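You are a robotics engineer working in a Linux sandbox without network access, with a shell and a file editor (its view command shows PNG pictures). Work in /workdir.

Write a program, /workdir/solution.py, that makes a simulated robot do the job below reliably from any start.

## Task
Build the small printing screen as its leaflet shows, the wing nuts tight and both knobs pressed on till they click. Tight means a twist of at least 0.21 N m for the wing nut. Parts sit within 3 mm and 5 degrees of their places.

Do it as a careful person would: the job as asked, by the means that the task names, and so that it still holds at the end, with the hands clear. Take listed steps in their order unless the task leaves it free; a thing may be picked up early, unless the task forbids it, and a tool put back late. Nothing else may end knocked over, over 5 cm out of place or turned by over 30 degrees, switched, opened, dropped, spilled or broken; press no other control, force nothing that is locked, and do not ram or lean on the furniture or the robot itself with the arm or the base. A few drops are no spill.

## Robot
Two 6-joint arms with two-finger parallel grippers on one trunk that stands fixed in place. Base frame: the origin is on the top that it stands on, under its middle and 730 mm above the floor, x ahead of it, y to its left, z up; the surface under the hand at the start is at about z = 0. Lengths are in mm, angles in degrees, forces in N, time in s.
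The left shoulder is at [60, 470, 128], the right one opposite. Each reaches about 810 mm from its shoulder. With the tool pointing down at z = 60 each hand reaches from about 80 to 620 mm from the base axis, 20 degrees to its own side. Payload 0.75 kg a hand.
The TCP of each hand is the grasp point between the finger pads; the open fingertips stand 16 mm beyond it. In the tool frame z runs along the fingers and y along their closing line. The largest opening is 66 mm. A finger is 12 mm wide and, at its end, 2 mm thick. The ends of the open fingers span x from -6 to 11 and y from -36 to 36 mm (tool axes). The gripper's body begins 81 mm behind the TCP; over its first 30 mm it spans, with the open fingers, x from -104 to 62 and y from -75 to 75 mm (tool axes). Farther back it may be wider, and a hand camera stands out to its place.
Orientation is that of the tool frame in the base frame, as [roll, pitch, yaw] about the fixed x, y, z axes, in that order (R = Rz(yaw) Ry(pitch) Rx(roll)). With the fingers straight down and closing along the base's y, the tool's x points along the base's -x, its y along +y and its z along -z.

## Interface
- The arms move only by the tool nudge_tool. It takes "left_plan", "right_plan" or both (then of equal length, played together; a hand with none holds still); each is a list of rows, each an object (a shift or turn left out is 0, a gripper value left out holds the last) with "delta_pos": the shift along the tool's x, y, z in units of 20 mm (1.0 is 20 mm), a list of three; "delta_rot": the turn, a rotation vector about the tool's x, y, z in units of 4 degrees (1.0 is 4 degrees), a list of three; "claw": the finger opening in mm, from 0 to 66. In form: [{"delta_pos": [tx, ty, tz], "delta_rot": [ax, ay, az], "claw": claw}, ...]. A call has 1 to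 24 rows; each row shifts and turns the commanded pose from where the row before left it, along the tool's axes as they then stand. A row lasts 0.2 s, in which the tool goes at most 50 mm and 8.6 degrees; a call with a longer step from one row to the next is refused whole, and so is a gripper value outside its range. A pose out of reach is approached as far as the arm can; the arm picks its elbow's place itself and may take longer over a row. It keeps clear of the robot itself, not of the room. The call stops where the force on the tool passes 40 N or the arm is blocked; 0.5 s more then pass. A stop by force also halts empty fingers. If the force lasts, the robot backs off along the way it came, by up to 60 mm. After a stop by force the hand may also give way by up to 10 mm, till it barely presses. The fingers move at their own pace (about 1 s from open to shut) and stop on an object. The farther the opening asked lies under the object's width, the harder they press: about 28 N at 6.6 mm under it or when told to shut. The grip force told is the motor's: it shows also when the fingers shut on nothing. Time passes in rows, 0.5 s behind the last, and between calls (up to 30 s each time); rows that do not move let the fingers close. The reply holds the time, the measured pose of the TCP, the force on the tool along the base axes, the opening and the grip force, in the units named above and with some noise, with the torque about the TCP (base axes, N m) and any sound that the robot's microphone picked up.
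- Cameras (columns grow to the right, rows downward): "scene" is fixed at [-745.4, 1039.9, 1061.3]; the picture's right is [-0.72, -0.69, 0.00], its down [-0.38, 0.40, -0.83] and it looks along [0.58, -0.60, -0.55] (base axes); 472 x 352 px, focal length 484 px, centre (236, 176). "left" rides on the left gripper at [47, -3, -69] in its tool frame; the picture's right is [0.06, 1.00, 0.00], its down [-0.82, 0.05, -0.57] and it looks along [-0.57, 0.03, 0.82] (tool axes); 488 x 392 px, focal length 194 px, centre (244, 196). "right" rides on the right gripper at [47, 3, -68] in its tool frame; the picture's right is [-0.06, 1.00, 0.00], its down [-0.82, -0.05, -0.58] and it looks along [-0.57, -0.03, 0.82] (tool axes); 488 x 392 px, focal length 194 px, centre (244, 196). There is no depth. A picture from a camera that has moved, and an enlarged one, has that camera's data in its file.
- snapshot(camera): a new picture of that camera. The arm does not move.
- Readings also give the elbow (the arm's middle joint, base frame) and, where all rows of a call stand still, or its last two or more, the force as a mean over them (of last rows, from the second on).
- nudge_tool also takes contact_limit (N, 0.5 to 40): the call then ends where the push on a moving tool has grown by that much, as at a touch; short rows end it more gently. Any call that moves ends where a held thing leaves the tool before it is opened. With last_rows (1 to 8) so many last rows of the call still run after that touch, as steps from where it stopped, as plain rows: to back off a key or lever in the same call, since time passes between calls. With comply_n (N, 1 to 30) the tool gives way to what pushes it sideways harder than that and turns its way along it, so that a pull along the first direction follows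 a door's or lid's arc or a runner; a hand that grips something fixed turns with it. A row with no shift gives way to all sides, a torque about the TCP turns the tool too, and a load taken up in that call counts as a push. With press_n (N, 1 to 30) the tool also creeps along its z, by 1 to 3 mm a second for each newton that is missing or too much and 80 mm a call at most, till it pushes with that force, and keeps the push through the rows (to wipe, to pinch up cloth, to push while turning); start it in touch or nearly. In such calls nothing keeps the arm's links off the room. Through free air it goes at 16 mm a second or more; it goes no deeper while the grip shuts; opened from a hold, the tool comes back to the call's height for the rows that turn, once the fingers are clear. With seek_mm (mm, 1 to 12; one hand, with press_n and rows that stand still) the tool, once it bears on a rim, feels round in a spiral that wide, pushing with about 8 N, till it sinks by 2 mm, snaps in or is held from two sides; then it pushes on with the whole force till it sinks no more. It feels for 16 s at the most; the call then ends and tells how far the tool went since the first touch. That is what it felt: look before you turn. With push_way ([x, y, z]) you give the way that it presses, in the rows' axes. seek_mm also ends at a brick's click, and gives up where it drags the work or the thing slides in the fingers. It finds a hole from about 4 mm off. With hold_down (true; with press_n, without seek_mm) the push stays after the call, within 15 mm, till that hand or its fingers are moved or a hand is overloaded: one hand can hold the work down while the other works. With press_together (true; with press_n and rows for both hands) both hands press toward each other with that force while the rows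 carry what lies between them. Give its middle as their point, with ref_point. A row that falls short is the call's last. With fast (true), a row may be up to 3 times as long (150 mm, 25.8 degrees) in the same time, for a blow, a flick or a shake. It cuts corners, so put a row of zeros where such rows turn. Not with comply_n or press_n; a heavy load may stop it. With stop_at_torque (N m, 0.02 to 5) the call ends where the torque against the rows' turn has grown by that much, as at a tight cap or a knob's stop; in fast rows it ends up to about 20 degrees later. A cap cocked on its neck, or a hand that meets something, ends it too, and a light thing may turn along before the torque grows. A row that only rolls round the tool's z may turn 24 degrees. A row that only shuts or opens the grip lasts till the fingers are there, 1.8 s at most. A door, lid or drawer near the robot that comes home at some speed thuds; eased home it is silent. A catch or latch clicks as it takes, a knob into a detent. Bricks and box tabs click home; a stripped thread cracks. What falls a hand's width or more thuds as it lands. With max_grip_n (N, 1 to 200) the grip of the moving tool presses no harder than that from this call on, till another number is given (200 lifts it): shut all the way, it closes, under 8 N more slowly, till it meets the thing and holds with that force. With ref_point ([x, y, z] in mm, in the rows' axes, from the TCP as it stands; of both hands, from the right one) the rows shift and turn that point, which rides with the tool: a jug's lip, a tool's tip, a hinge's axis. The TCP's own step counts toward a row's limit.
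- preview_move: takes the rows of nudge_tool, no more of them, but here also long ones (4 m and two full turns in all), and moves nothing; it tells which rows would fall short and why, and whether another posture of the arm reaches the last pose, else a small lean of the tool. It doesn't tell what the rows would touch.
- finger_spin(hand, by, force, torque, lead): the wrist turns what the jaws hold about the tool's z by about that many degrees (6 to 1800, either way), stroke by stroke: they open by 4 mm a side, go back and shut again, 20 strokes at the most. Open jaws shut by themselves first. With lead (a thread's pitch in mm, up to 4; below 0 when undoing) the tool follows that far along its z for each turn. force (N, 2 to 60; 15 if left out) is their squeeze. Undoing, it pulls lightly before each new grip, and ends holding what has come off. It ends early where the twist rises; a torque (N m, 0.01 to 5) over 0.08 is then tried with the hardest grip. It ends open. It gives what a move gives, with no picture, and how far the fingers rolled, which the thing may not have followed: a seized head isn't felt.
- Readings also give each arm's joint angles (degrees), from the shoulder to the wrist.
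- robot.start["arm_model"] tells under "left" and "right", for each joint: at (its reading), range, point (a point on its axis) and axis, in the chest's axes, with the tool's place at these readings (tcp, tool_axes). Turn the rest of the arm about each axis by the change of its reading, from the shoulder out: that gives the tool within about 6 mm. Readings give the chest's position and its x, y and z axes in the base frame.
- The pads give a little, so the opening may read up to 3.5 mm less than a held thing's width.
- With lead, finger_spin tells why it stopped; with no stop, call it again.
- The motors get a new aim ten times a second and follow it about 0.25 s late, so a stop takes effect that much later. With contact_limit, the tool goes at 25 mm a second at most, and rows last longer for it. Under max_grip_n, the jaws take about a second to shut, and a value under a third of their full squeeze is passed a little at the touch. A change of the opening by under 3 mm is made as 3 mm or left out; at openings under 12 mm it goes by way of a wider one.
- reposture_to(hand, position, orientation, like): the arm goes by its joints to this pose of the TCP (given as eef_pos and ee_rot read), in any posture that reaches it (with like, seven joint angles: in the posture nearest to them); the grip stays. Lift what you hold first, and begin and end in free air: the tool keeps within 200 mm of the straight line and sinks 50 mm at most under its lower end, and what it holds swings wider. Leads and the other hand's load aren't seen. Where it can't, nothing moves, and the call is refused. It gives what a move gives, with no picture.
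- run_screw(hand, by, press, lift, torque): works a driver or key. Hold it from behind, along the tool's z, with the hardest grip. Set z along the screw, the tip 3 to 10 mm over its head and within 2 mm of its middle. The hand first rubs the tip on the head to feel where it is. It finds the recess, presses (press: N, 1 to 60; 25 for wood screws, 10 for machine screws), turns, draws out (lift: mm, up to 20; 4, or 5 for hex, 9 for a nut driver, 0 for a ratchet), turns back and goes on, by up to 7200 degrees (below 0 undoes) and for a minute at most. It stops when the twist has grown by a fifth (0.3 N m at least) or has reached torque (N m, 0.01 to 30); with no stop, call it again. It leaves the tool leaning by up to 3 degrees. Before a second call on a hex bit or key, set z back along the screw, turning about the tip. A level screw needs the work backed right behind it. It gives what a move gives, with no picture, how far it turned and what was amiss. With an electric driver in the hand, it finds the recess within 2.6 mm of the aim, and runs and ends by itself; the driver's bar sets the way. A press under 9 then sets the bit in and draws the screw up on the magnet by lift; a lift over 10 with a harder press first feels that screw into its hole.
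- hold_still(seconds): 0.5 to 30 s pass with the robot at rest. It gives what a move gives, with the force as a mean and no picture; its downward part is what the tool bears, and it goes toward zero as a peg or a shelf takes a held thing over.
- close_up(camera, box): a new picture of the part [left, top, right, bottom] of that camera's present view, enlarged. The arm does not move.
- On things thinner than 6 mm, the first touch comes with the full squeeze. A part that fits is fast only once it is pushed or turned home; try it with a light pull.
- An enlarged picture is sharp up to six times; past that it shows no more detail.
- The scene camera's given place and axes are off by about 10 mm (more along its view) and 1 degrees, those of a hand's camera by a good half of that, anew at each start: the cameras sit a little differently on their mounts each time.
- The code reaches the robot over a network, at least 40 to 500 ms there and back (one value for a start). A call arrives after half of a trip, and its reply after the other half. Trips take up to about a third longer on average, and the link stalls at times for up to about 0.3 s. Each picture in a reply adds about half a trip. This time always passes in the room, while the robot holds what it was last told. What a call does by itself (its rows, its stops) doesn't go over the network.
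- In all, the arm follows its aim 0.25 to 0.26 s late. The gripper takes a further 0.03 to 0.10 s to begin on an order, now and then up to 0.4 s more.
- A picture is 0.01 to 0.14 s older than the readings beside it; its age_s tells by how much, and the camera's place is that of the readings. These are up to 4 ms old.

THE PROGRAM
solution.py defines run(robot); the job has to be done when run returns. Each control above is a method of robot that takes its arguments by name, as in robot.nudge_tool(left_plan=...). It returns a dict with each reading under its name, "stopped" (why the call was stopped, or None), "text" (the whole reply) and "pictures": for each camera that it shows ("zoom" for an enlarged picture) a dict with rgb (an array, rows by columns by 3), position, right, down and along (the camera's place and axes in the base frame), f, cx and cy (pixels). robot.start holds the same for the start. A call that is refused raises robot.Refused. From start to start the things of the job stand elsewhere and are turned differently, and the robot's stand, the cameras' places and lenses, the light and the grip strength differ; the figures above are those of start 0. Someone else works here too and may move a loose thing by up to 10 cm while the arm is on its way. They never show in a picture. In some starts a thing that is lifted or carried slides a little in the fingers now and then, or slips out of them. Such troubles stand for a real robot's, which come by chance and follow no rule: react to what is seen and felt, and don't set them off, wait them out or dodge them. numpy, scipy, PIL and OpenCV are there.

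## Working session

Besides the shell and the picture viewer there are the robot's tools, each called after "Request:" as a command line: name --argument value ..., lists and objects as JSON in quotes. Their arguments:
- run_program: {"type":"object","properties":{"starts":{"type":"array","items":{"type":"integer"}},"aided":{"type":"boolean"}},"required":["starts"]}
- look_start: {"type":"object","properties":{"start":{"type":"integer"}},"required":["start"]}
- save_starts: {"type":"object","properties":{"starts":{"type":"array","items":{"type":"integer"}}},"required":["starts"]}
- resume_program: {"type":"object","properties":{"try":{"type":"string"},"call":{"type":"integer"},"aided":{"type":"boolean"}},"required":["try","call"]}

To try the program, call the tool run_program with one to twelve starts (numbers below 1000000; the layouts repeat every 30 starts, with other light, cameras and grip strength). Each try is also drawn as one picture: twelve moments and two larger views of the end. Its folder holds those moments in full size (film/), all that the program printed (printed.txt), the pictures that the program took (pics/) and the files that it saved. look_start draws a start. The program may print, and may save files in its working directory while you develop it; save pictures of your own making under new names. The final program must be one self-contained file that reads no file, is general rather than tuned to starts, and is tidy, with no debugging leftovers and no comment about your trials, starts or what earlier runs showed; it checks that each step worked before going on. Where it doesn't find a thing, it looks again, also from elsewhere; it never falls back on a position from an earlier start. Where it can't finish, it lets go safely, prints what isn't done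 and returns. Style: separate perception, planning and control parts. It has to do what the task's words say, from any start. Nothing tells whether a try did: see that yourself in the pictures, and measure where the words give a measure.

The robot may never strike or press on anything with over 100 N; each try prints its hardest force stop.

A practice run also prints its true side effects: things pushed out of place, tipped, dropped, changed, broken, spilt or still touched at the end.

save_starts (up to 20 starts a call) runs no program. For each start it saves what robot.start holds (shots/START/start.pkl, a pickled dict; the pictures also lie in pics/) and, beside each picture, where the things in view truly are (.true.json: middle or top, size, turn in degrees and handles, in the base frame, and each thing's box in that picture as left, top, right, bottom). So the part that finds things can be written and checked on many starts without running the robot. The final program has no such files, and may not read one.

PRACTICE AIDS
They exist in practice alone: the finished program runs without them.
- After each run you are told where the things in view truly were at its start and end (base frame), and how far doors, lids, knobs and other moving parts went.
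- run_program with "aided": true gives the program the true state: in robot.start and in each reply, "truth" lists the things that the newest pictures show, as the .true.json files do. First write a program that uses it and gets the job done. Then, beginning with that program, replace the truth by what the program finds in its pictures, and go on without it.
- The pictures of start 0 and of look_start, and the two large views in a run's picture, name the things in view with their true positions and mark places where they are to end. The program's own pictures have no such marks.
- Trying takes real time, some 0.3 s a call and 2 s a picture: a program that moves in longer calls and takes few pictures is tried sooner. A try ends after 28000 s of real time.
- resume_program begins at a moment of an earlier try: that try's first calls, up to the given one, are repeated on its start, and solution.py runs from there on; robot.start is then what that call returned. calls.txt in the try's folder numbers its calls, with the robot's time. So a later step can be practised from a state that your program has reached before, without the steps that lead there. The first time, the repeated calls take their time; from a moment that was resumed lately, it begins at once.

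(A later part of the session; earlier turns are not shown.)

View /workdir/pics/m.png

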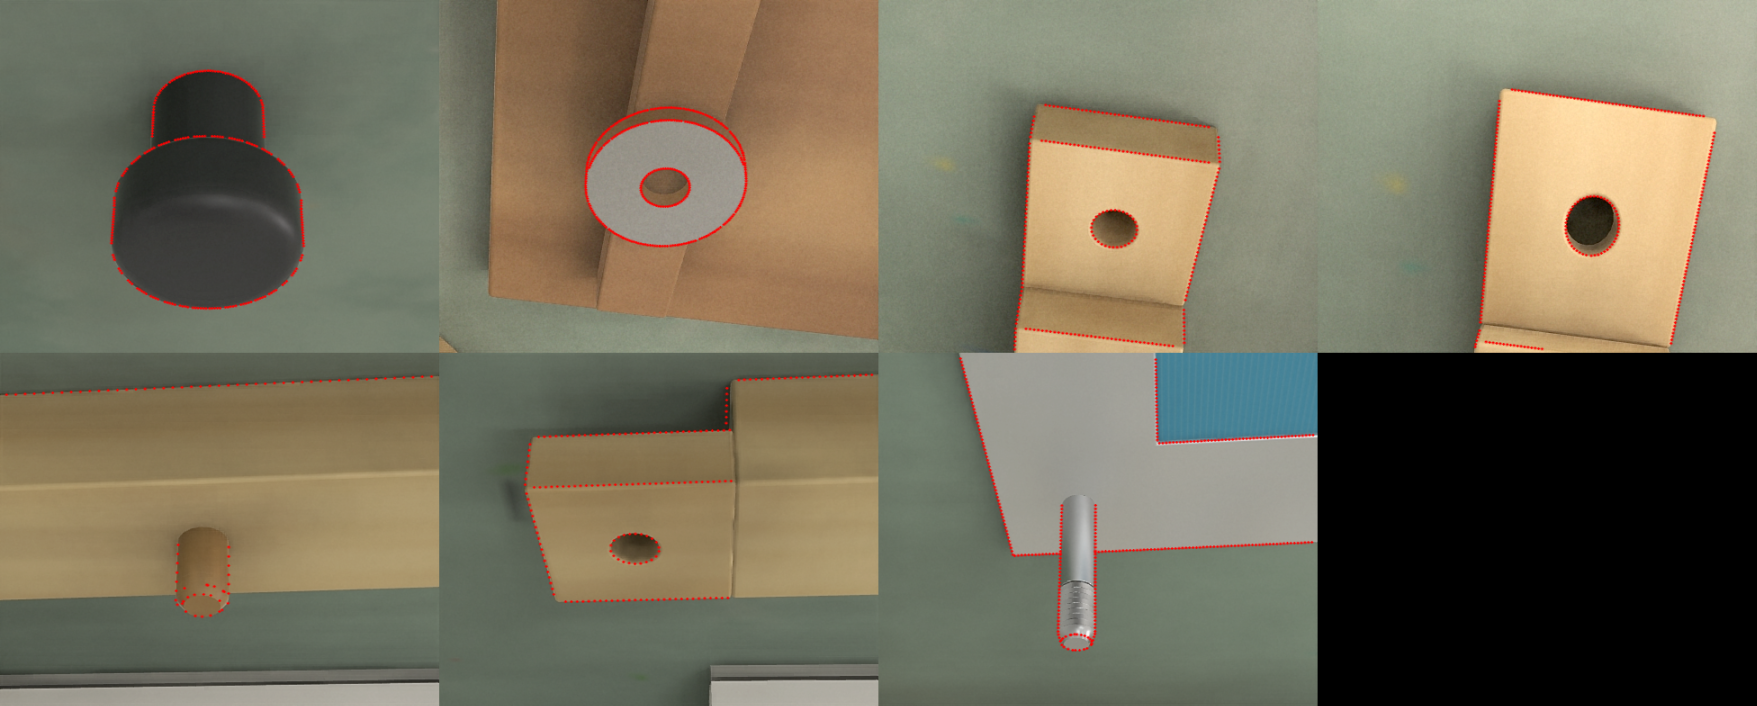

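```bash
cd /workdir; sed -i "s/t\['yaw'\]); pts/t.get('yaw',0)); pts/" dev/layouts.py; python3 dev/layouts.py && echo ok
```

```text
Traceback (most recent call last):
  File "/workdir/dev/layouts.py", line 27, in <module>
    im=plan_view(layout(n)); cv2.putText(im,str(n),(3,14),0,.5,(0,0,0)); ims.append(im)
  File "/workdir/dev/layouts.py", line 18, in plan_view
    T=flat_pose(*t['centre'][:2],t.get('yaw',0)); pts=apply(T,flat(rectangle(t['size'][0]/2,t['size'][1]/2),0))
                                                                             ~^^^^^^^^
KeyError: 'size'
```

```bash
cd /workdir; sed -i "s/if 'centre' in t: T/if 'centre' in t and 'size' in t: T/" dev/layouts.py; python3 dev/layouts.py && echo ok
```

```text
ok
```

View /workdir/pics/m.png

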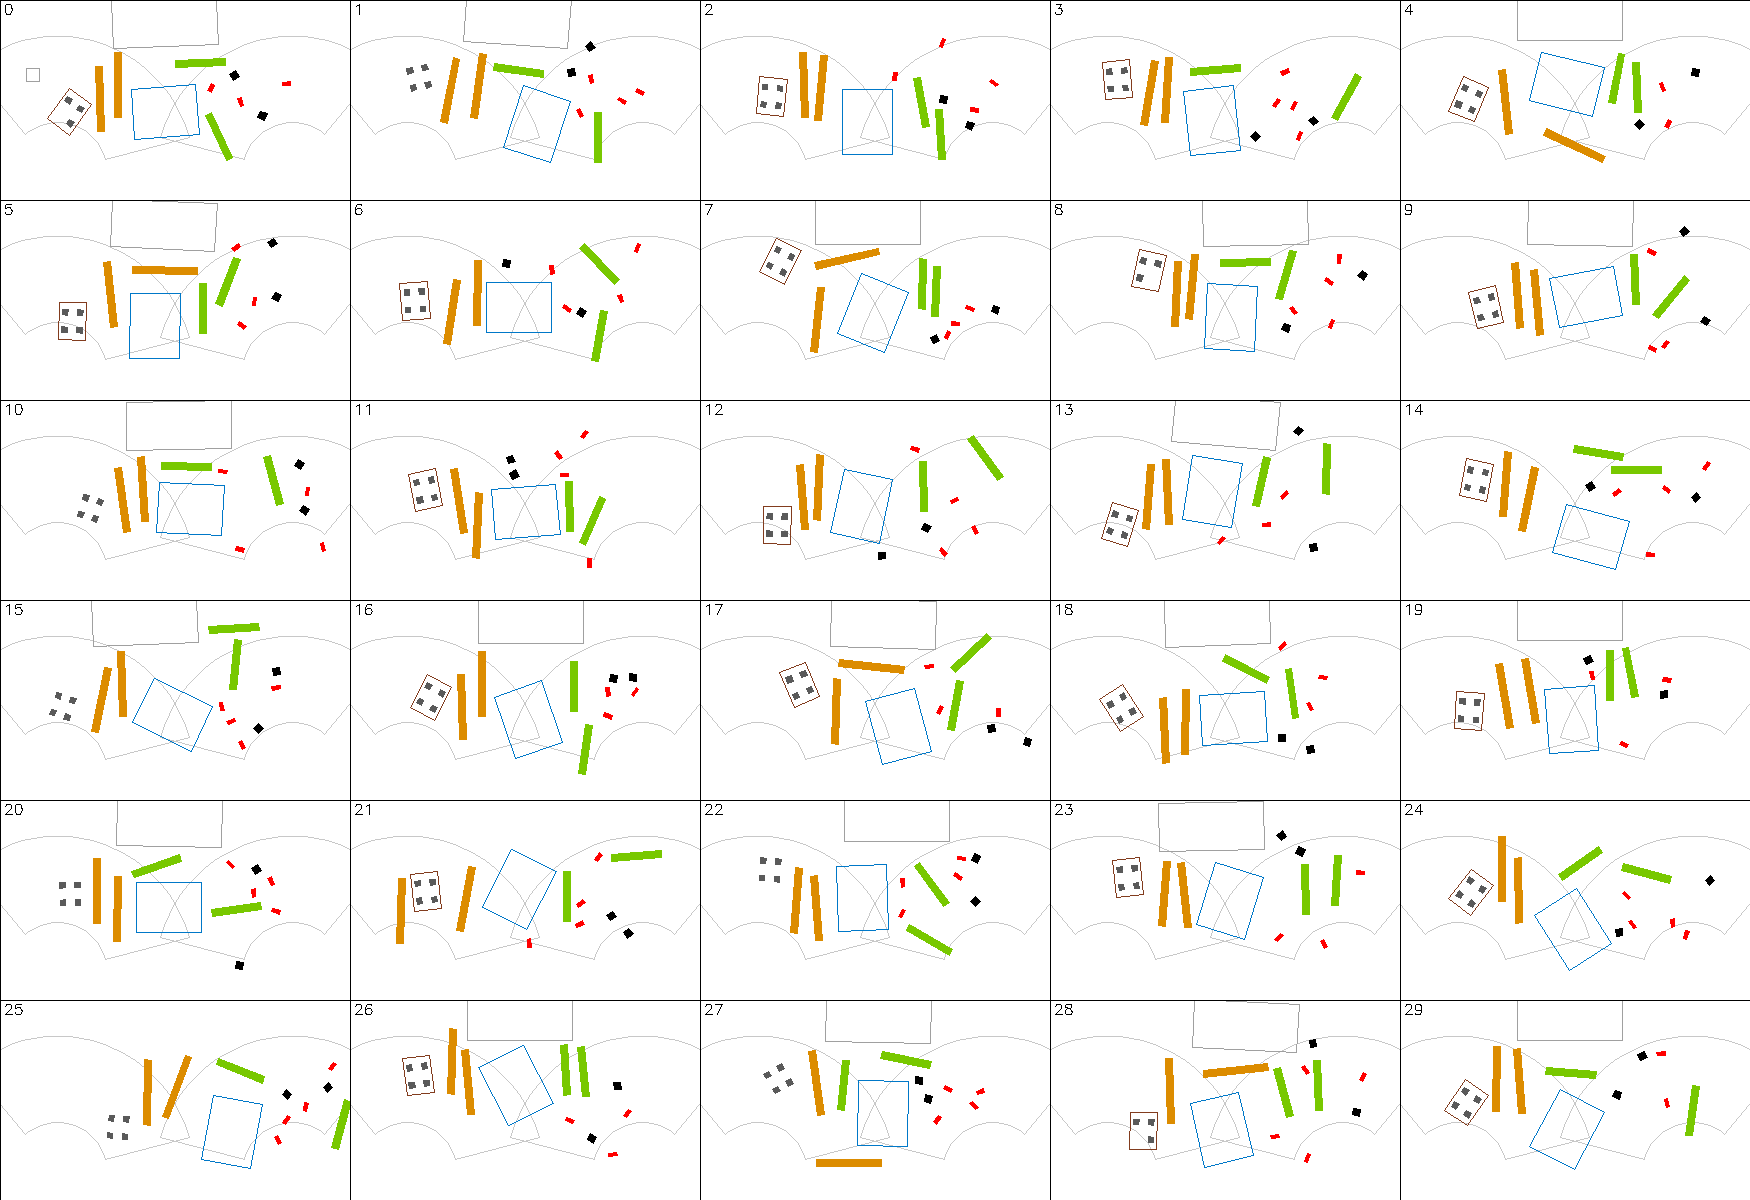

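```bash
cd /workdir; cat > dev/mos.py <<'E'
import sys; sys.path.insert(0,'/workdir/dev')
from dv import *
import warnings; warnings.filterwarnings('ignore')
CELL=2.
xs=np.arange(760,0,-CELL); ys=np.arange(760,-820,-CELL)
G=np.stack(np.meshgrid(xs,ys,indexing='ij'),-1)
def feats(p):
    a=np.log(cv2.GaussianBlur(p.rgb.astype(np.float32),(0,0),.7)+4)
    return np.dstack([a[...,0]-a[...,1],a[...,2]-a[...,1],a[...,1]])
def fmask(p):
    m=np.zeros(p.rgb.shape[:2],np.uint8); uv=np.argwhere(m[::2,::2]==0)[:,::-1]*2+1.
    X=apply(p.camera,np.c_[(uv-p.centre)/p.f,np.ones(len(uv))]*200)
    return cv2.dilate(cv2.resize(p.hidden(X).reshape(m[::2,::2].shape).astype(np.uint8),m.shape[::-1],interpolation=0),np.ones((7,7)))>0
def sample(p,img,z):
    X=np.dstack([G,np.full(G.shape[:2],z)]); uv=p.project(X).astype(np.float32)-.5
    out=cv2.remap(img,uv[...,0],uv[...,1],cv2.INTER_LINEAR,borderMode=cv2.BORDER_CONSTANT,borderValue=(np.nan,)*3)
    ray=X-p.camera[:3,3]; c=-ray[...,2]/np.linalg.norm(ray,axis=2)
    out[c<.55]=np.nan
    return out,c
if __name__=='__main__':
  ims=[]
  for f in SURVEYS[:int(sys.argv[2])][int(sys.argv[1]):]:
    P,truth,L=survey(f); S=[]
    for side in ('left','right'):
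        ps=[p for p in P if p.side==side]; m=fmask(ps[0]); Fs=[feats(p) for p in ps]
        ref=np.median(np.concatenate([F[~m][::7] for F in Fs]),axis=0)
        for p,F in zip(ps,Fs):
            F=F-ref; tab=(np.hypot(F[...,0],F[...,1])<.07)&~m; F[...,2]-=np.median(F[...,2][tab]); F[m]=np.nan
            S.append(sample(p,F.astype(np.float32),7.)[0])
    M=np.nanmedian(S,axis=0); n=np.isfinite(np.array(S)[...,0]).sum(0)
    im=np.nan_to_num(np.clip(120*np.exp(np.dstack([M[...,2]*.7+2*M[...,1],M[...,2]*.7,M[...,2]*.7+2*M[...,0]])),0,255)).astype(np.uint8)
    cv2.putText(im,f.split('_')[-1],(3,14),0,.5,(255,255,255)); ims.append(im)
  sheet(ims,2)
E
time python3 dev/mos.py 0 6
```

```text
real	0m16.434s
user	0m15.932s
sys	0m2.499s
```

View /workdir/pics/m.png

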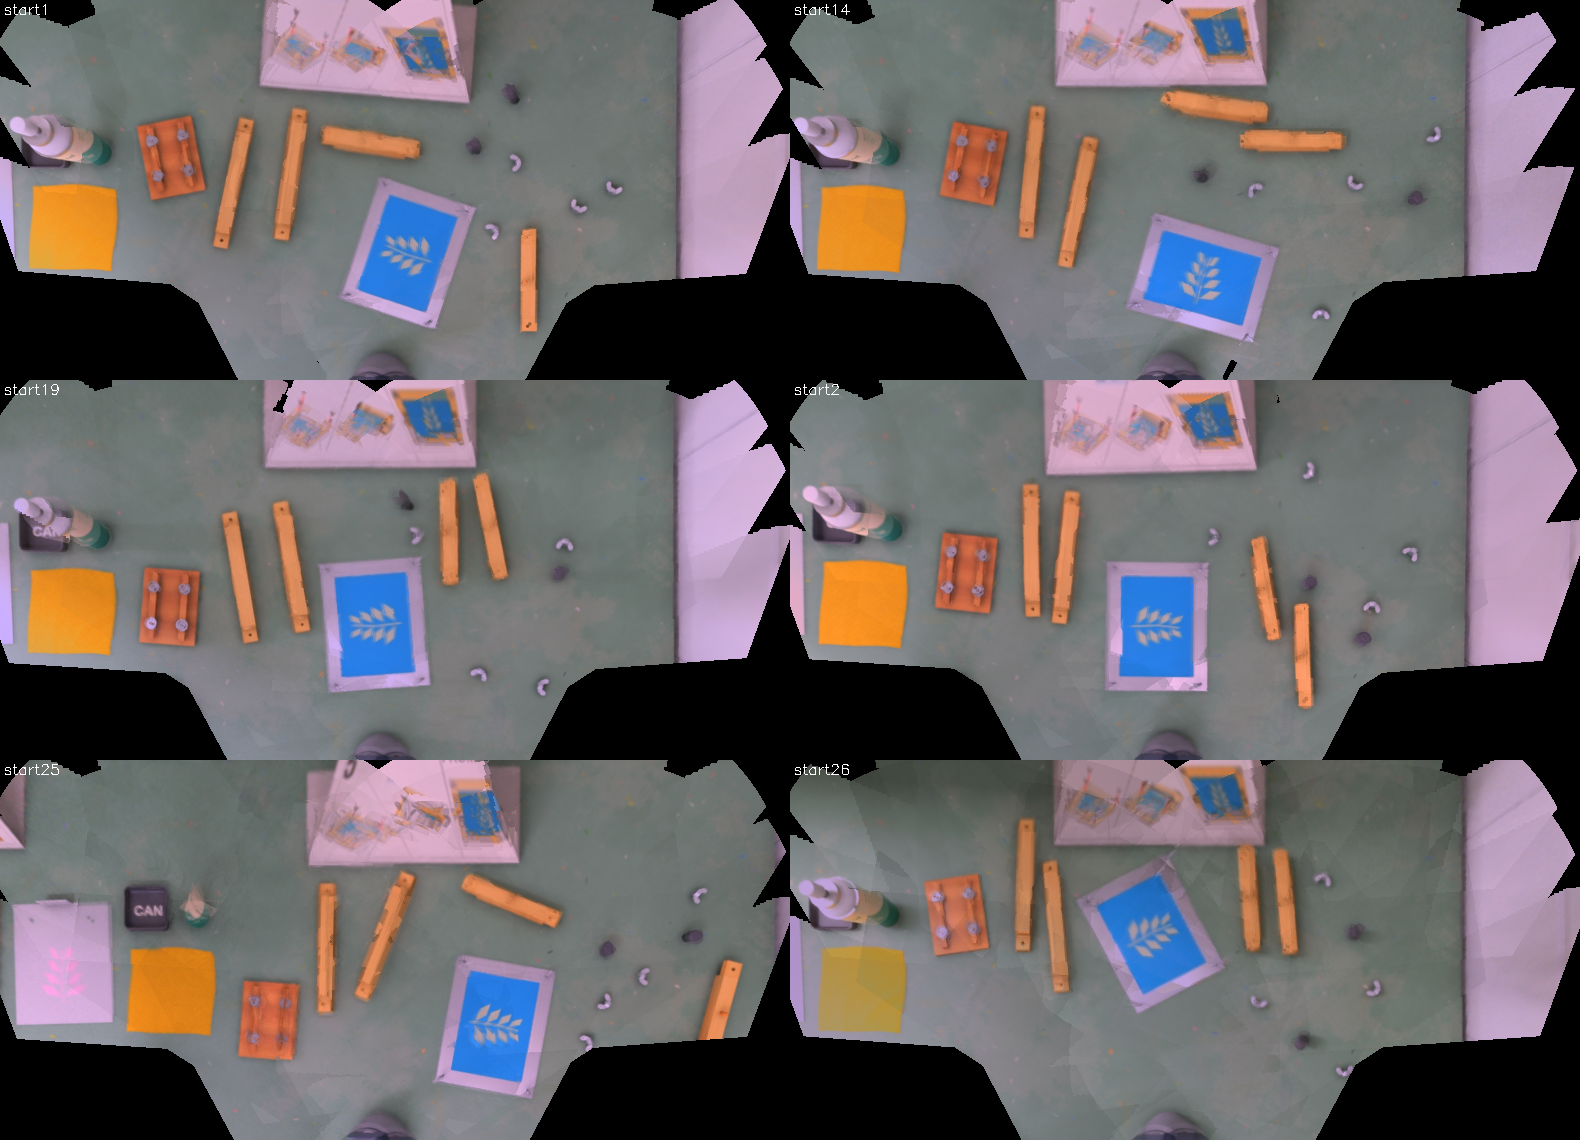

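```bash
cd /workdir; cat > src/e_map.py <<'E'
# ======================================================================================
# Perception: the table seen from above
# ======================================================================================

CELL = 2.0
GRID = np.stack(np.meshgrid(np.arange(-40, 760, CELL), np.arange(-820, 760, CELL), indexing="ij"), -1)


def cells_of(X):
    """Row and column of the map's cells under these points."""
    cells = np.round((np.asarray(X)[..., :2] - GRID[0, 0]) / CELL).astype(int)
    return tuple(np.moveaxis(np.clip(cells, 0, np.array(GRID.shape[:2]) - 1), -1, 0))


def cells_under(T, half_x, half_y):
    mask = np.zeros(GRID.shape[:2], np.uint8)
    corners = (apply(T, flat(rectangle(half_x, half_y), 0))[:, :2] - GRID[0, 0]) / CELL
    return cv2.fillConvexPoly(mask, np.round(corners[:, ::-1]).astype(np.int32), 1) > 0


def tints(picture):
    """Redness, blueness and brightness (all as logarithms) of each pixel; NaN where a finger is."""
    light = np.log(cv2.GaussianBlur(picture.rgb.astype(np.float32), (0, 0), 0.7) + 4)
    tint = np.dstack([light[..., 0] - light[..., 1], light[..., 2] - light[..., 1], light[..., 1]])
    coarse = np.ones(picture.size[::-1] // 4)
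    rays = np.c_[(4 * pixels_of(coarse) - picture.centre) / picture.f, np.ones(coarse.size)]
    hidden = picture.hidden(apply(picture.camera, 150 * rays)).reshape(coarse.shape).astype(np.uint8)
    tint[cv2.resize(cv2.dilate(hidden, np.ones((3, 3))), tuple(picture.size)) > 0] = np.nan
    return tint


def table_tint(pictures):
    """The table's redness and blueness: the commonest in these pictures."""
    values = np.concatenate([tints(picture)[::3, ::3, :2].reshape(-1, 2) for picture in pictures])
    middle = np.nanmedian(values, axis=0)
    for _ in range(4):
        middle = values[np.linalg.norm(values - middle, axis=1) < 0.06].mean(0)
    return middle


class TableMap:
    """Tints, less the table's own, of the plane at height z as most of the pictures show it."""

    def __init__(self, pictures, z):
        X = np.dstack([GRID, np.full(GRID.shape[:2], z)])
        layers = []
        for picture in pictures:
            tint = tints(picture)
            tint[..., :2] -= picture.table_tint
            bare = np.linalg.norm(tint[..., :2], axis=2) < 0.07
            tint[..., 2] -= np.median(tint[..., 2][bare]) if bare.any() else np.nanmedian(tint[..., 2])
            uv = picture.project(X).astype(np.float32) - 0.5
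            layer = cv2.remap(tint, uv[..., 0], uv[..., 1], cv2.INTER_LINEAR, borderValue=(np.nan,) * 3)
            layer[unit(picture.camera[:3, 3] - X)[..., 2] < 0.5] = np.nan
            layers.append(layer)
        layers = np.sort(layers, axis=0)
        count = np.isfinite(layers).sum(0, keepdims=True)
        middle = sum(np.take_along_axis(layers, np.maximum(k, 0), 0)[0] for k in ((count - 1) // 2, count // 2)) / 2
        self.z, self.seen = z, count[0, ..., 0] > 0
        self.red, self.blue, self.light = np.moveaxis(np.nan_to_num(middle), 2, 0)
        self.wood = (self.red - self.blue > 0.2) & (self.red > 0.09) & (self.red + self.blue > -0.2)
        self.bare = self.seen & (np.hypot(self.red, self.blue) < 0.1)

    def strips(self, length, width, known):
        """Poses of wooden strips of about this size, the best first; known cells are left out."""
        wood = (self.wood & ~known).astype(np.float32)
        wood[~self.seen] = 0.4
        size = int(np.hypot(*wood.shape))
        best, angles = np.zeros(wood.shape), np.zeros(wood.shape)
        for angle in range(0, 180, 3):
            turn = cv2.getRotationMatrix2D((wood.shape[1] / 2, wood.shape[0] / 2), 90 - angle, 1)
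            turn[:, 2] += (size - np.array(wood.shape[::-1])) / 2
            turned_map = cv2.warpAffine(wood, turn, (size, size))

            def total(a, b):
                return cv2.boxFilter(turned_map, -1, (int(a / CELL) | 1, int(b / CELL) | 1), normalize=False)
            inside, longer, wider = total(length - 4, width - 4), total(length + 30, width - 4), total(length, width + 24)
            score = (inside - 2 * (longer - inside) - 0.6 * (wider - inside)) / (length * (width - 4) / CELL ** 2)
            score = cv2.warpAffine(score, turn, wood.shape[::-1], flags=cv2.WARP_INVERSE_MAP | cv2.INTER_LINEAR)
            angles, best = np.where(score > best, angle, angles), np.maximum(score, best)
        found = []
        while best.max() > 0.35 and len(found) < 6:
            cell = np.unravel_index(best.argmax(), best.shape)
            found.append((best.max(), flat_pose(*GRID[cell], angles[cell])))
            best[cells_under(found[-1][1], length / 2, width)] = 0
        return found

    def spots(self):
        """Place, strength and brightness of the grey or black spots that could be small parts."""
        def above_surroundings(values, scale):
            coded = np.clip(128 + values * scale, 0, 255).astype(np.uint8)
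            return values - (cv2.medianBlur(coded, 35) - 128.0) / scale
        light = above_surroundings(self.light, 80)
        grey = np.minimum(above_surroundings(self.blue, 400), self.blue + 0.12 * cv2.blur(self.wood * 1.0, (25, 25)))
        mark = np.clip(grey / 0.08 - 0.25, 0, 1) * (self.red > -0.1) + np.clip(-light / 0.2 - 1.7, 0, 1) * ~self.wood
        mark = np.minimum(mark, 1) * self.seen
        strength = cv2.GaussianBlur(mark, (0, 0), 4) - cv2.GaussianBlur(mark, (0, 0), 12)
        peaks = (strength == cv2.dilate(strength, np.ones((17, 17)))) & (strength > 0.13)
        shade = cv2.GaussianBlur(mark * light, (0, 0), 4) / (cv2.GaussianBlur(mark, (0, 0), 4) + 1e-6)
        return sorted(zip(GRID[peaks], strength[peaks], shade[peaks]), key=lambda spot: -spot[1])
E
cat > dev/det1.py <<'E'
import sys; sys.path.insert(0,'/workdir/dev')
from dv import *
for f in SURVEYS:
    P,truth,L=survey(f); t0=time.time()
    for side in ('left','right'):
        ps=[p for p in P if p.side==side]; tt=table_tint(ps)
        for p in ps: p.table_tint=tt
    M=TableMap(P,7.); M2=TableMap(P,19.); t1=time.time()
    def near(X,names=None):
        c=[t for t in truth if 'size' in t and t['size'][1]<40]; t=min(c,key=lambda t:norm(np.array(t['centre'][:2])-X[:2])); d=norm(np.array(t['centre'][:2])-X[:2])
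        return t['name'].split()[0][:4] if d<20 else '??(%d,%d)'%tuple(X[:2])
    none=np.zeros(M.seen.shape,bool)
    print(f[-7:],[(near(T[:3,3]),round(s,2)) for s,T in M.strips(260,28,none)],[(near(T[:3,3]),round(s,2)) for s,T in M.strips(200,28,none)],round(t1-t0,1),round(time.time()-t1,1))
    ok=lambda X: -590<X[1]<500 and (X[0]<560 or not -230<X[1]<270) and not cells_under(L['panel'],140,110)[cells_of(X)]
    for m in (M,M2): print('    ',' '.join('%s:%.2f/%.1f'%(near(X),s,l) for X,s,l in m.spots() if ok(X)))
E
python3 dev/det1.py
```

```text
_start1 [('long', np.float64(0.75)), ('??(220,-300)', np.float64(0.66)), ('long', np.float64(0.63)), ('??(482,2)', np.float64(0.55)), ('??(476,380)', np.float64(0.41)), ('??(510,358)', np.float64(0.37))] [('shor', np.float64(0.69)), ('??(428,286)', np.float64(0.63)), ('shor', np.float64(0.61)), ('??(448,170)', np.float64(0.55)), ('??(438,372)', np.float64(0.53)), ('??(328,306)', np.float64(0.49))] 3.9 1.9
     lift:0.64/-0.8 lift:0.62/-0.7 ??(-6,-2):0.55/-0.5 wing:0.55/0.0 wing:0.55/-0.0 wash:0.54/0.3 wash:0.52/0.3 wash:0.50/0.2 wash:0.49/0.3 wing:0.49/0.1 wing:0.48/0.1 ??(-2,-62):0.44/-0.4 ??(-2,54):0.37/-0.4 ??(562,-528):0.14/-0.0 ??(456,260):0.14/-0.5 ??(144,-316):0.13/-0.5
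     lift:0.66/-0.7 lift:0.65/-0.6 ??(4,-2):0.57/-0.5 wing:0.53/0.1 wash:0.53/0.4 wash:0.53/0.3 wash:0.52/0.3 wash:0.52/0.3 wing:0.49/0.1 wing:0.41/0.2 ??(8,44):0.38/-0.3 wing:0.37/0.1 ??(-40,64):0.37/-0.3 ??(8,-54):0.35/-0.4 ??(556,-170):0.35/0.4 ??(264,-588):0.25/-0.6 ??(258,-316):0.24/-0.6 ??(384,-588):0.21/-0.5 ??(146,-314):0.21/-0.6 ??(514,-588):0.20/-0.5 ??(-40,-78):0.17/-0.3 ??(552,-588):0.17/-0.5 ??(330,170):0.17/-0.5
start14 [('long', np.float64(0.71)), ('long', np.float64(0.69)), ('??(560,-78)', np.float64(0.56)), ('??(474,-268)', np.float64(0.55)), ('??(424,350)', np.float64(0.43)), ('??(494,374)', np.float64(0.41))] [('??(382,282)', np.float64(0.61)), ('shor', np.float64(0.59)), ('shor', np.float64(0.58)), ('??(322,188)', np.float64(0.58)), ('??(424,350)', np.float64(0.56)), ('??(484,270)', np.float64(0.48))] 3.3 2.0
     lift:0.64/-0.6 lift:0.63/-0.9 ??(-4,0):0.57/-0.5 wing:0.55/-0.0 wash:0.53/0.3 wing:0.52/0.0 wing:0.52/0.2 wash:0.51/0.3 wash:0.51/0.2 wash:0.50/0.3 wing:0.48/0.1 ??(2,56):0.41/-0.5 ??(4,-50):0.32/-0.4 ??(508,-180):0.32/-0.6 ??(-40,-74):0.16/-0.4 ??(564,-526):0.14/-0.0
     lift:0.66/-0.7 lift:0.65/-0.6 ??(6,2):0.56/-0.5 wash:0.55/0.3 wash:0.54/0.2 ??(-40,-66):0.53/-0.4 wash:0.53/0.4 wash:0.52/0.3 wing:0.50/0.2 wing:0.48/0.0 wing:0.46/0.1 wing:0.39/0.1 ??(500,-178):0.33/-0.6 ??(10,48):0.32/-0.4 ??(10,-48):0.32/-0.4 ??(540,-584):0.19/-0.5 ??(298,176):0.18/-0.5 ??(270,182):0.17/-0.5 ??(512,-584):0.17/-0.5 ??(326,262):0.16/-0.5 ??(-40,24):0.15/-0.3 ??(494,-300):0.14/-0.5 ??(558,-520):0.14/-0.0
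start19 [('long', np.float64(0.72)), ('long', np.float64(0.66)), ('shor', np.float64(0.64)), ('shor', np.float64(0.61)), ('??(248,356)', np.float64(0.41)), ('wash', np.float64(0.41))] [('shor', np.float64(0.64)), ('??(332,272)', np.float64(0.61)), ('shor', np.float64(0.58)), ('??(422,188)', np.float64(0.57)), ('??(296,378)', np.float64(0.54)), ('??(432,290)', np.float64(0.49))] 3.5 1.8
     lift:0.61/-0.6 lift:0.60/-0.8 wash:0.59/0.4 wash:0.57/0.4 wing:0.56/0.0 ??(-8,-2):0.56/-0.5 wash:0.54/0.3 wing:0.53/0.1 wash:0.52/0.4 ??(-2,-60):0.51/-0.5 wing:0.49/0.2 wing:0.48/0.2 ??(6,42):0.35/-0.4 ??(564,-522):0.16/-0.0 ??(450,274):0.16/-0.5 ??(484,-238):0.14/-0.5 ??(320,142):0.14/-0.5
     lift:0.65/-0.7 lift:0.63/-0.6 wash:0.57/0.5 ??(4,-2):0.56/-0.5 wash:0.54/0.4 wash:0.53/0.3 wing:0.53/0.0 wash:0.52/0.4 wing:0.45/0.2 ??(4,-58):0.41/-0.4 ??(10,44):0.41/-0.4 wing:0.40/0.2 wing:0.36/0.2 ??(568,-580):0.29/-0.6 ??(274,-584):0.27/-0.7 ??(374,-584):0.24/-0.6 ??(320,144):0.23/-0.5 ??(428,270):0.23/-0.5 ??(478,-238):0.16/-0.5 ??(608,-582):0.15/-0.5 ??(510,-582):0.15/-0.6
_start2 [('long', np.float64(0.71)), ('shor', np.float64(0.66)), ('long', np.float64(0.63)), ('shor', np.float64(0.61)), ('??(352,366)', np.float64(0.43)), ('??(438,386)', np.float64(0.38))] [('shor', np.float64(0.64)), ('shor', np.float64(0.61)), ('??(384,278)', np.float64(0.59)), ('??(352,366)', np.float64(0.55)), ('??(444,212)', np.float64(0.55)), ('??(486,276)', np.float64(0.49))] 3.5 1.7
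     lift:0.64/-0.7 lift:0.62/-0.6 ??(-2,2):0.57/-0.5 wash:0.56/0.3 wash:0.55/0.3 wing:0.55/0.0 wash:0.54/0.2 wing:0.54/0.0 wash:0.53/0.3 ??(4,-50):0.48/-0.5 wing:0.47/0.3 ??(4,56):0.47/-0.4 wing:0.44/0.1 ??(318,248):0.39/-0.4 ??(350,244):0.39/-0.5 ??(176,-288):0.28/-0.7 ??(270,-230):0.21/-0.4 ??(284,-284):0.20/-0.6 ??(244,-286):0.17/-0.6 ??(554,-530):0.15/-0.0
     lift:0.64/-0.7 lift:0.64/-0.6 wash:0.57/0.4 wash:0.56/0.3 wash:0.56/0.3 wash:0.56/0.4 ??(8,0):0.55/-0.5 ??(364,250):0.50/-0.6 ??(324,250):0.49/-0.6 wing:0.48/0.1 wing:0.48/0.1 ??(274,-234):0.47/-0.5 wing:0.44/0.3 ??(8,-50):0.41/-0.4 ??(10,54):0.39/-0.3 wing:0.38/0.2 ??(186,-288):0.26/-0.7 ??(154,-288):0.25/-0.6 ??(274,-586):0.24/-0.6 ??(376,-586):0.20/-0.6 ??(606,-588):0.20/-0.6 ??(572,-588):0.20/-0.6 ??(528,-586):0.19/-0.5 ??(230,-286):0.18/-0.6 ??(276,-286):0.15/-0.5 ??(-40,22):0.14/-0.2 ??(-40,-24):0.13/-0.0
start25 [('long', np.float64(0.71)), ('long', np.float64(0.63)), ('shor', np.float64(0.56)), ('??(300,146)', np.float64(0.45)), ('shor', np.float64(0.44)), ('wash', np.float64(0.4))] [('shor', np.float64(0.61)), ('??(350,106)', np.float64(0.58)), ('??(372,0)', np.float64(0.55)), ('shor', np.float64(0.53)), ('??(234,268)', np.float64(0.52)), ('??(228,180)', np.float64(0.51))] 3.5 2.0
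     lift:0.65/-0.7 wing:0.58/-0.0 ??(432,434):0.54/-0.7 ??(-6,-4):0.53/-0.6 ??(432,498):0.53/-1.2 wing:0.51/0.1 wash:0.51/0.0 ??(496,436):0.49/-0.4 wing:0.48/0.1 ??(-2,-56):0.47/-0.5 ??(10,50):0.47/-0.4 wash:0.44/-0.2 wash:0.39/0.0 wash:0.36/0.0 ??(564,-268):0.32/0.4 ??(558,136):0.26/0.3
     lift:0.65/-0.7 wash:0.57/0.2 wash:0.55/0.1 wash:0.55/0.3 ??(426,432):0.55/-0.6 ??(6,-8):0.55/-0.6 ??(488,496):0.55/-1.0 wash:0.55/0.3 wing:0.54/-0.0 ??(428,492):0.54/-1.1 ??(492,436):0.49/-0.5 wing:0.48/0.1 wing:0.44/0.2 ??(14,50):0.42/-0.3 ??(528,-200):0.42/-0.5 ??(4,-54):0.41/-0.4 ??(560,-272):0.35/0.3 ??(548,138):0.19/0.3 ??(480,-304):0.16/-0.5 ??(492,-272):0.16/-0.5
start26 [('long', np.float64(0.75)), ('long', np.float64(0.7)), ('shor', np.float64(0.67)), ('??(498,-158)', np.float64(0.64)), ('??(498,500)', np.float64(0.41)), ('??(436,380)', np.float64(0.39))] [('??(394,226)', np.float64(0.64)), ('shor', np.float64(0.64)), ('??(494,-156)', np.float64(0.6)), ('??(476,294)', np.float64(0.6)), ('??(474,386)', np.float64(0.5)), ('??(494,238)', np.float64(0.5))] 3.0 1.5
     lift:0.64/-0.7 lift:0.63/-0.9 wash:0.63/0.2 wash:0.59/0.1 wash:0.56/0.2 wash:0.55/0.2 ??(-4,2):0.55/-0.5 wing:0.54/-0.0 ??(4,-58):0.51/-0.5 wing:0.50/0.1 wing:0.49/0.1 ??(490,262):0.46/-0.6 ??(-2,68):0.44/-0.3 wing:0.42/0.0 ??(286,-586):0.26/-0.7 ??(618,-586):0.22/-0.5 ??(398,-586):0.22/-0.6 ??(428,270):0.21/-0.6 ??(530,-586):0.19/-0.6 ??(434,-584):0.18/-0.5 ??(434,-256):0.18/-0.5 ??(558,-586):0.18/-0.5 ??(494,-250):0.15/-0.5 ??(442,210):0.14/-0.5
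     lift:0.65/-0.8 lift:0.65/-0.7 wash:0.62/0.2 ??(6,6):0.57/-0.4 wash:0.56/0.3 wash:0.56/0.2 wing:0.54/-0.0 wash:0.54/0.3 ??(214,-588):0.53/-0.2 ??(464,264):0.51/-0.7 wing:0.47/0.1 wing:0.41/0.2 ??(12,-54):0.40/-0.4 wing:0.40/0.1 ??(758,-588):0.36/-0.1 ??(10,54):0.33/-0.3 ??(-40,-34):0.25/-0.3 ??(278,-580):0.25/-0.7 ??(334,198):0.22/-0.5 ??(384,-580):0.22/-0.7 ??(388,204):0.20/-0.5 ??(450,210):0.20/-0.5 ??(600,-580):0.18/-0.5 ??(520,-580):0.17/-0.6 ??(-40,54):0.15/0.2
_start4 [('long', np.float64(0.76)), ('long', np.float64(0.71)), ('??(456,-172)', np.float64(0.67)), ('shor', np.float64(0.63)), ('??(392,374)', np.float64(0.41)), ('??(344,378)', np.float64(0.41))] [('??(172,34)', np.float64(0.65)), ('shor', np.float64(0.64)), ('shor', np.float64(0.64)), ('??(370,284)', np.float64(0.59)), ('??(328,384)', np.float64(0.54)), ('??(130,-58)', np.float64(0.52))] 3.3 1.4
     lift:0.65/-0.6 wash:0.62/0.2 wash:0.61/0.2 lift:0.60/-0.7 wash:0.56/0.3 wing:0.52/-0.0 wing:0.52/0.1 ??(-16,-4):0.52/-0.4 wing:0.49/0.1 wing:0.49/0.2 wash:0.44/0.2 ??(-12,-56):0.42/-0.4 ??(-6,50):0.35/-0.4 ??(-40,72):0.25/-0.2 ??(146,-80):0.23/-0.5 ??(452,-264):0.22/-0.5 ??(220,246):0.21/-0.6 ??(212,66):0.19/-0.5 ??(558,-522):0.15/-0.0 ??(336,258):0.15/-0.5 ??(614,-588):0.14/-0.5 ??(20,-50):0.14/-0.4 ??(340,-274):0.14/-0.5 ??(444,272):0.13/-0.5
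     lift:0.64/-0.6 lift:0.64/-0.7 wash:0.60/0.3 wash:0.59/0.3 wash:0.57/0.4 wash:0.54/0.2 ??(-4,-4):0.52/-0.4 wing:0.50/0.1 wing:0.49/0.1 wing:0.41/0.3 ??(-40,54):0.38/-0.2 wing:0.36/0.1 ??(2,44):0.36/-0.4 ??(-12,-56):0.31/-0.3 ??(538,-580):0.24/-0.6 ??(280,-584):0.24/-0.6 ??(376,-582):0.20/-0.5 ??(156,-64):0.19/-0.5 ??(28,-54):0.17/-0.4 ??(338,254):0.17/-0.5 ??(172,-26):0.17/-0.5 ??(206,50):0.17/-0.5 ??(494,-204):0.16/-0.5 ??(434,-266):0.14/-0.5 ??(330,-272):0.14/-0.5 ??(412,268):0.14/-0.5 ??(552,-518):0.13/-0.0
_start7 [('long', np.float64(0.66)), ('shor', np.float64(0.62)), ('shor', np.float64(0.6)), ('long', np.float64(0.59)), ('??(532,288)', np.float64(0.47)), ('??(474,344)', np.float64(0.45))] [('shor', np.float64(0.59)), ('shor', np.float64(0.59)), ('??(474,344)', np.float64(0.58)), ('??(308,220)', np.float64(0.54)), ('??(502,144)', np.float64(0.53)), ('??(542,408)', np.float64(0.46))] 3.5 1.8
     lift:0.66/-0.6 lift:0.61/-0.9 ??(-6,-4):0.55/-0.5 wing:0.55/0.0 wash:0.53/0.2 wash:0.51/0.3 wash:0.50/0.2 wash:0.49/0.3 ??(2,52):0.48/-0.4 wing:0.48/0.1 wing:0.47/0.1 wing:0.47/0.1 ??(456,-220):0.42/-0.6 ??(-4,-64):0.40/-0.4 ??(350,-212):0.26/-0.6 ??(454,-268):0.21/-0.6 ??(568,-588):0.20/-0.5 ??(334,-266):0.18/-0.6 ??(158,222):0.14/-0.6 ??(252,208):0.14/-0.6 ??(564,-522):0.14/-0.1
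     lift:0.65/-0.6 lift:0.63/-0.8 ??(4,-6):0.55/-0.5 wash:0.52/0.3 wash:0.51/0.2 wash:0.51/0.3 wash:0.51/0.4 wing:0.51/0.0 ??(552,90):0.49/-0.6 ??(448,-222):0.46/-0.8 wing:0.46/0.1 ??(338,-218):0.44/-0.6 wing:0.44/0.2 wing:0.38/0.2 ??(8,48):0.38/-0.2 ??(6,-52):0.37/-0.4 ??(692,-586):0.35/-0.2 ??(758,-588):0.31/-0.3 ??(274,-586):0.20/-0.6 ??(558,-582):0.18/-0.5 ??(558,2):0.18/-0.6 ??(-40,-56):0.17/0.0 ??(260,208):0.16/-0.5 ??(372,-584):0.14/-0.5
_start9 [('shor', np.float64(0.73)), ('long', np.float64(0.71)), ('long', np.float64(0.67)), ('shor', np.float64(0.65)), ('??(390,334)', np.float64(0.42)), ('??(268,312)', np.float64(0.41))] [('shor', np.float64(0.73)), ('shor', np.float64(0.65)), ('??(406,226)', np.float64(0.58)), ('??(308,150)', np.float64(0.57)), ('??(272,296)', np.float64(0.52)), ('??(348,314)', np.float64(0.5))] 3.4 1.9
     lift:0.66/-0.6 lift:0.63/-0.7 wash:0.62/0.1 wash:0.59/0.1 wash:0.58/0.1 ??(446,498):0.57/-0.7 ??(-6,-4):0.57/-0.5 wash:0.55/0.1 wing:0.53/-0.0 wing:0.49/0.1 ??(0,-54):0.48/-0.5 wing:0.44/0.2 wing:0.43/0.2 ??(2,50):0.35/-0.4 ??(460,-264):0.20/-0.5 ??(398,-442):0.18/-0.5 ??(256,118):0.17/-0.5 ??(378,-268):0.17/-0.5 ??(304,-364):0.16/-0.5 ??(372,130):0.14/-0.5 ??(340,126):0.13/-0.5 ??(564,-574):0.13/-0.1
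     lift:0.65/-0.6 lift:0.63/-0.6 ??(440,494):0.60/-0.7 wash:0.60/0.2 wash:0.58/0.3 wash:0.57/0.3 ??(6,-4):0.56/-0.4 wash:0.56/0.2 wing:0.50/-0.0 wing:0.45/0.2 ??(6,-56):0.44/-0.4 wing:0.43/0.1 wing:0.41/0.2 ??(10,44):0.33/-0.3 ??(-40,64):0.26/-0.3 ??(482,-264):0.19/-0.5 ??(252,108):0.18/-0.5 ??(448,214):0.18/-0.6 ??(384,-430):0.18/-0.5 ??(330,128):0.17/-0.5 ??(306,-366):0.16/-0.5 ??(444,-264):0.14/-0.5
_start0 [('long', np.float64(0.73)), ('long', np.float64(0.7)), ('??(224,-170)', np.float64(0.64)), ('??(514,-84)', np.float64(0.55)), ('??(350,374)', np.float64(0.41)), ('wash', np.float64(0.36))] [('shor', np.float64(0.71)), ('??(324,298)', np.float64(0.62)), ('??(452,222)', np.float64(0.62)), ('shor', np.float64(0.59)), ('??(332,350)', np.float64(0.52)), ('??(350,224)', np.float64(0.51))] 2.5 2.0
     lift:0.64/-0.7 lift:0.63/-0.7 wash:0.58/0.4 wing:0.56/0.1 ??(-6,-2):0.55/-0.5 wash:0.53/0.2 wash:0.50/0.2 wing:0.47/0.0 wing:0.45/0.2 wing:0.43/0.1 wash:0.37/0.3 ??(148,-228):0.27/-0.7 ??(248,-182):0.22/-0.6 ??(324,324):0.21/-0.1 ??(300,268):0.15/-0.3 ??(238,276):0.13/-0.6 ??(560,-522):0.13/-0.0
     lift:0.65/-0.7 lift:0.64/-0.7 wash:0.58/0.5 wash:0.57/0.4 ??(6,-2):0.56/-0.5 wash:0.56/0.4 wash:0.46/0.4 wing:0.46/0.2 wing:0.42/0.1 wing:0.41/0.3 wing:0.38/0.2 ??(576,-588):0.36/-0.4 ??(146,-228):0.27/-0.7 ??(272,272):0.27/-0.5 ??(324,204):0.26/-0.5 ??(556,232):0.25/0.2 ??(-40,-182):0.25/0.2 ??(512,-584):0.24/-0.6 ??(452,-584):0.23/-0.6 ??(398,-584):0.22/-0.6 ??(364,-584):0.22/-0.6 ??(328,322):0.20/-0.1 ??(-40,34):0.20/0.1 ??(-40,-36):0.16/0.1 ??(476,204):0.15/-0.4 ??(252,-182):0.15/-0.5 ??(218,-196):0.14/-0.6 ??(440,202):0.13/-0.4
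_start3 [('long', np.float64(0.75)), ('shor', np.float64(0.71)), ('long', np.float64(0.69)), ('shor', np.float64(0.59)), ('??(424,388)', np.float64(0.43)), ('??(372,412)', np.float64(0.39))] [('shor', np.float64(0.67)), ('??(348,308)', np.float64(0.65)), ('??(432,234)', np.float64(0.6)), ('??(424,388)', np.float64(0.56)), ('shor', np.float64(0.55)), ('??(450,294)', np.float64(0.5))] 2.0 2.0
     lift:0.64/-0.7 lift:0.62/-0.7 ??(2,-6):0.57/-0.5 wing:0.56/-0.1 wash:0.55/0.3 wash:0.55/0.3 wash:0.55/0.4 wing:0.54/-0.0 wash:0.52/0.3 wing:0.52/0.1 wing:0.48/0.2 ??(482,264):0.22/-0.3 ??(416,-588):0.20/-0.5 ??(758,-584):0.20/-0.2 ??(312,-476):0.18/-0.5 ??(574,-518):0.16/-0.0 ??(414,-486):0.13/-0.5
     lift:0.65/-0.7 lift:0.64/-0.7 ??(12,-4):0.58/-0.5 wash:0.57/0.4 wash:0.57/0.3 wash:0.57/0.3 wash:0.56/0.4 ??(758,-584):0.50/-0.1 wing:0.49/0.0 wing:0.44/0.2 wing:0.41/0.2 wing:0.38/0.1 ??(462,264):0.38/-0.4 ??(476,-584):0.36/-0.5 ??(364,-584):0.24/-0.6 ??(326,-584):0.22/-0.6 ??(-34,34):0.21/0.1 ??(314,-476):0.20/-0.5 ??(412,-582):0.20/-0.5 ??(-40,-36):0.16/0.0 ??(562,-512):0.14/-0.0
```

```bash
cd /workdir; python3 - <<'E'
s=open('src/e_map.py').read()
i=s.index("    def strips(self")
s=s[:i]+'''    def board(self):
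        """The cells of the washers' rest: wood that is much wider than a bar."""
        wide = opened(filled(self.wood), 84)
        return grown(wide, 24) & filled(self.wood)

    def strips(self, known):
        """Pose and length of each straight wooden strip outside the known cells."""
        found, wood = [], self.wood & ~known
        for _ in range(8):
            labels, stats = cv2.connectedComponentsWithStats(opened(wood, 12).astype(np.uint8))[1:3]
            if len(stats) < 2 or stats[1:, -1].max() * CELL ** 2 < 2200:
                break
            X = GRID[labels == 1 + stats[1:, -1].argmax()]
            angles = np.radians(np.arange(0, 180, 1.5))
            across = X @ [-np.sin(angles), np.cos(angles)]
            lines = [(np.convolve(np.bincount(((a - a.min()) / CELL).astype(int)), np.hanning(19), "same"), a)
                     for a in across.T]
            k = int(np.argmax([votes.max() for votes, _ in lines]))
            votes, a = lines[k]
            near = np.abs(a - a.min() - CELL * (votes.argmax() + 0.5))
            along = X @ (np.cos(angles[k]), np.sin(angles[k]))
            low, high = np.percentile(along[near < 8], (0.5, 99.5))
            middle = rot_z(np.degrees(angles[k])) @ ((low + high) / 2, a[near < 16].mean(), 0)
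            found.append((flat_pose(*middle[:2], np.degrees(angles[k])), high - low))
            wood = wood & ~cells_under(found[-1][0], (high - low) / 2 + 4, 21)
        return found

    def spots(self, known):
        """Place and brightness of the grey or black spots outside the known cells, the clearest first."""
        def above_surroundings(values, scale):
            coded = np.clip(128 + values * scale, 0, 255).astype(np.uint8)
            return values - (cv2.medianBlur(coded, 35) - 128.0) / scale
        light = above_surroundings(self.light, 80)
        grey = np.minimum(above_surroundings(self.blue, 400), self.blue + 0.12 * cv2.blur(self.wood * 1.0, (25, 25)))
        mark = np.clip(grey / 0.08 - 0.25, 0, 1) * (self.red > -0.1)
        mark = np.minimum(mark + np.clip(-light / 0.2 - 1.7, 0, 1) * ~grown(self.wood, 10), 1) * (self.seen & ~known)
        strength = cv2.GaussianBlur(mark, (0, 0), 4) - cv2.GaussianBlur(mark, (0, 0), 12)
        peaks = (strength == cv2.dilate(strength, np.ones((13, 13)))) & (strength > 0.25)
        shade = cv2.GaussianBlur(mark * light, (0, 0), 4) / (cv2.GaussianBlur(mark, (0, 0), 4) + 1e-6)
        return [(GRID[peaks][k], shade[peaks][k]) for k in np.argsort(-strength[peaks])]
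'''
s=s.replace('''def tints(picture):''','''def distances(mask):
    """How far (mm) each cell is from the mask."""
    return CELL * cv2.distanceTransform((~mask).astype(np.uint8), cv2.DIST_L2, 5)


def grown(mask, margin):
    return distances(mask) <= margin


def opened(mask, width):
    """The parts of a mask that are at least this wide."""
    return grown(distances(~mask) > width / 2, width / 2)


def filled(mask):
    outlines, _ = cv2.findContours(mask.astype(np.uint8), cv2.RETR_EXTERNAL, cv2.CHAIN_APPROX_NONE)
    return cv2.drawContours(np.zeros(mask.shape, np.uint8), outlines, -1, 1, -1) > 0


def tints(picture):''')
s=s.replace("    def __init__(self, pictures, z):\n        X = np.dstack([GRID, np.full(GRID.shape[:2], z)])","    def __init__(self, pictures, z=7.0):\n        X = np.dstack([GRID, np.full(GRID.shape[:2], z)])")
open('src/e_map.py','w').write(s)
E
cat > dev/det1.py <<'E'
import sys; sys.path.insert(0,'/workdir/dev')
from dv import *
ims=[]
for f in SURVEYS:
    P,truth,L=survey(f); t0=time.time()
    for side in ('left','right'):
        ps=[p for p in P if p.side==side]; tt=table_tint(ps)
        for p in ps: p.table_tint=tt
    M=TableMap(P,7.)
    def near(X,names=None):
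        c=[t for t in truth if 'size' in t and t['size'][1]<40]; t=min(c,key=lambda t:norm(np.array(t['centre'][:2])-X[:2])); d=norm(np.array(t['centre'][:2])-X[:2])
        return t['name'].split()[0][:2] if d<20 else '??(%d,%d)'%tuple(X[:2])
    board=M.board(); panel=cells_under(L['panel'],136,106)
    other=opened(M.seen&~M.bare&~M.wood&~panel,44)
    known=grown(other,16)|panel
    st=M.strips(known|grown(board,4))
    for T,l in st: known=known|cells_under(T,l/2+4,20)
    print(f[-7:],' '.join('%s:%d'%(near(T[:3,3]),l) for T,l in st),'|',' '.join('%s%.1f'%(near(X),l) for X,l in M.spots(known)))
    im=np.dstack([M.bare*90+other*160,M.bare*90+M.wood*160,M.bare*90+board*160]).clip(0,255).astype(np.uint8)[::-1,::-1]; ims.append(im)
sheet(ims,3,scale=.6)
E
python3 dev/det1.py
```

```text
_start1 lo:265 lo:262 sh:202 sh:206 | li-0.8 li-0.7 wi0.0 wi-0.0 wa0.3 wa0.3 wa0.2 wi0.1 wa0.3 wi0.1 ??(288,740)0.2 ??(456,546)-0.5 ??(-16,70)-0.0 ??(484,626)0.0
start14 lo:264 lo:264 sh:212 sh:207 | li-0.6 li-0.9 wi-0.0 wa0.3 wi0.2 wi0.0 wa0.2 wa0.3 wa0.3 ??(448,552)-0.5 wi0.1 ??(298,746)0.2 ??(432,756)0.3
start19 lo:264 lo:263 sh:213 sh:213 | li-0.6 li-0.8 wa0.4 wa0.4 ??(512,720)0.4 wi0.0 wa0.3 wa0.4 wi0.1 wi0.2 wi0.2 ??(448,548)-0.5 ??(202,734)0.3
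_start2 lo:265 lo:264 sh:207 sh:210 | li-0.7 li-0.6 wa0.3 wa0.3 wa0.2 wi0.0 wi0.0 wa0.3 wi0.3 wi0.1 ??(464,544)-0.5 ??(758,-608)-0.1 ??(442,618)-0.9 ??(272,738)0.2
start25 lo:266 lo:260 sh:205 ??(279,-678):167 | li-0.7 li-0.7 wi-0.0 wi0.1 wa0.0 ??(410,-798)-0.1 wi0.1 ??(718,-798)-0.2 wi0.3 wa-0.2 ??(566,-796)-0.2 wa0.0 ??(600,720)-0.3 ??(464,726)0.3 wa0.0 ??(564,-268)0.4 ??(-2,-62)-0.6
start26 lo:265 lo:263 sh:212 sh:198 ??(269,676):103 | li-0.7 li-0.9 wa0.2 ??(448,552)-0.7 wa0.1 ??(506,730)0.1 wa0.2 wa0.2 wi-0.0 ??(2,-62)-0.5 wi0.1 wi0.1 ??(514,686)0.2 ??(438,758)0.1 wi0.0 ??(218,722)0.2 ??(-6,74)-0.3 ??(250,740)0.0 ??(758,-590)-0.1
_start4 lo:262 lo:263 sh:208 sh:213 | li-0.6 wa0.2 wa0.2 li-0.7 wa0.3 ??(440,552)-0.6 wi-0.0 wi0.1 ??(402,758)0.2 wi0.1 wi0.2 wa0.2 ??(310,746)0.1 ??(414,680)-0.6 ??(-40,70)-0.2 ??(494,650)0.3
_start7 ??(404,-213):240 lo:267 lo:261 ??(421,-251):150 ??(371,-184):113 | li-0.6 li-0.9 ??(452,552)-0.6 wi0.0 wa0.2 wa0.3 wa0.2 wa0.3 ??(468,758)0.1 wi0.1 wi0.1 wi0.1 ??(284,746)0.1 ??(516,734)0.3 ??(-12,-72)-0.5
_start9 lo:262 lo:262 sh:210 sh:209 | li-0.6 li-0.7 wa0.1 wa0.1 wa0.1 ??(446,496)-0.7 wa0.1 wi-0.0 wi0.1 wi0.2 wi0.2 ??(474,708)0.1 ??(-14,70)-0.2
_start0 lo:264 lo:260 sh:198 sh:203 | li-0.7 li-0.7 wa0.4 ??(464,550)-0.7 wi0.1 wa0.2 ??(724,-602)-0.1 wa0.2 wi0.0 wi0.2 ??(348,746)0.2 wi0.1 wa0.3 ??(474,758)0.3
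_start3 lo:266 lo:264 sh:211 sh:215 | li-0.7 li-0.7 wi-0.1 wa0.3 wa0.4 wa0.3 wi-0.0 wa0.3 wi0.1 wi0.2 ??(450,554)-0.6 ??(370,756)0.1/workdir/dev/sol.py:684: RuntimeWarning: overflow encountered in multiply
  return CELL * cv2.distanceTransform((~mask).astype(np.uint8), cv2.DIST_L2, 5)
```

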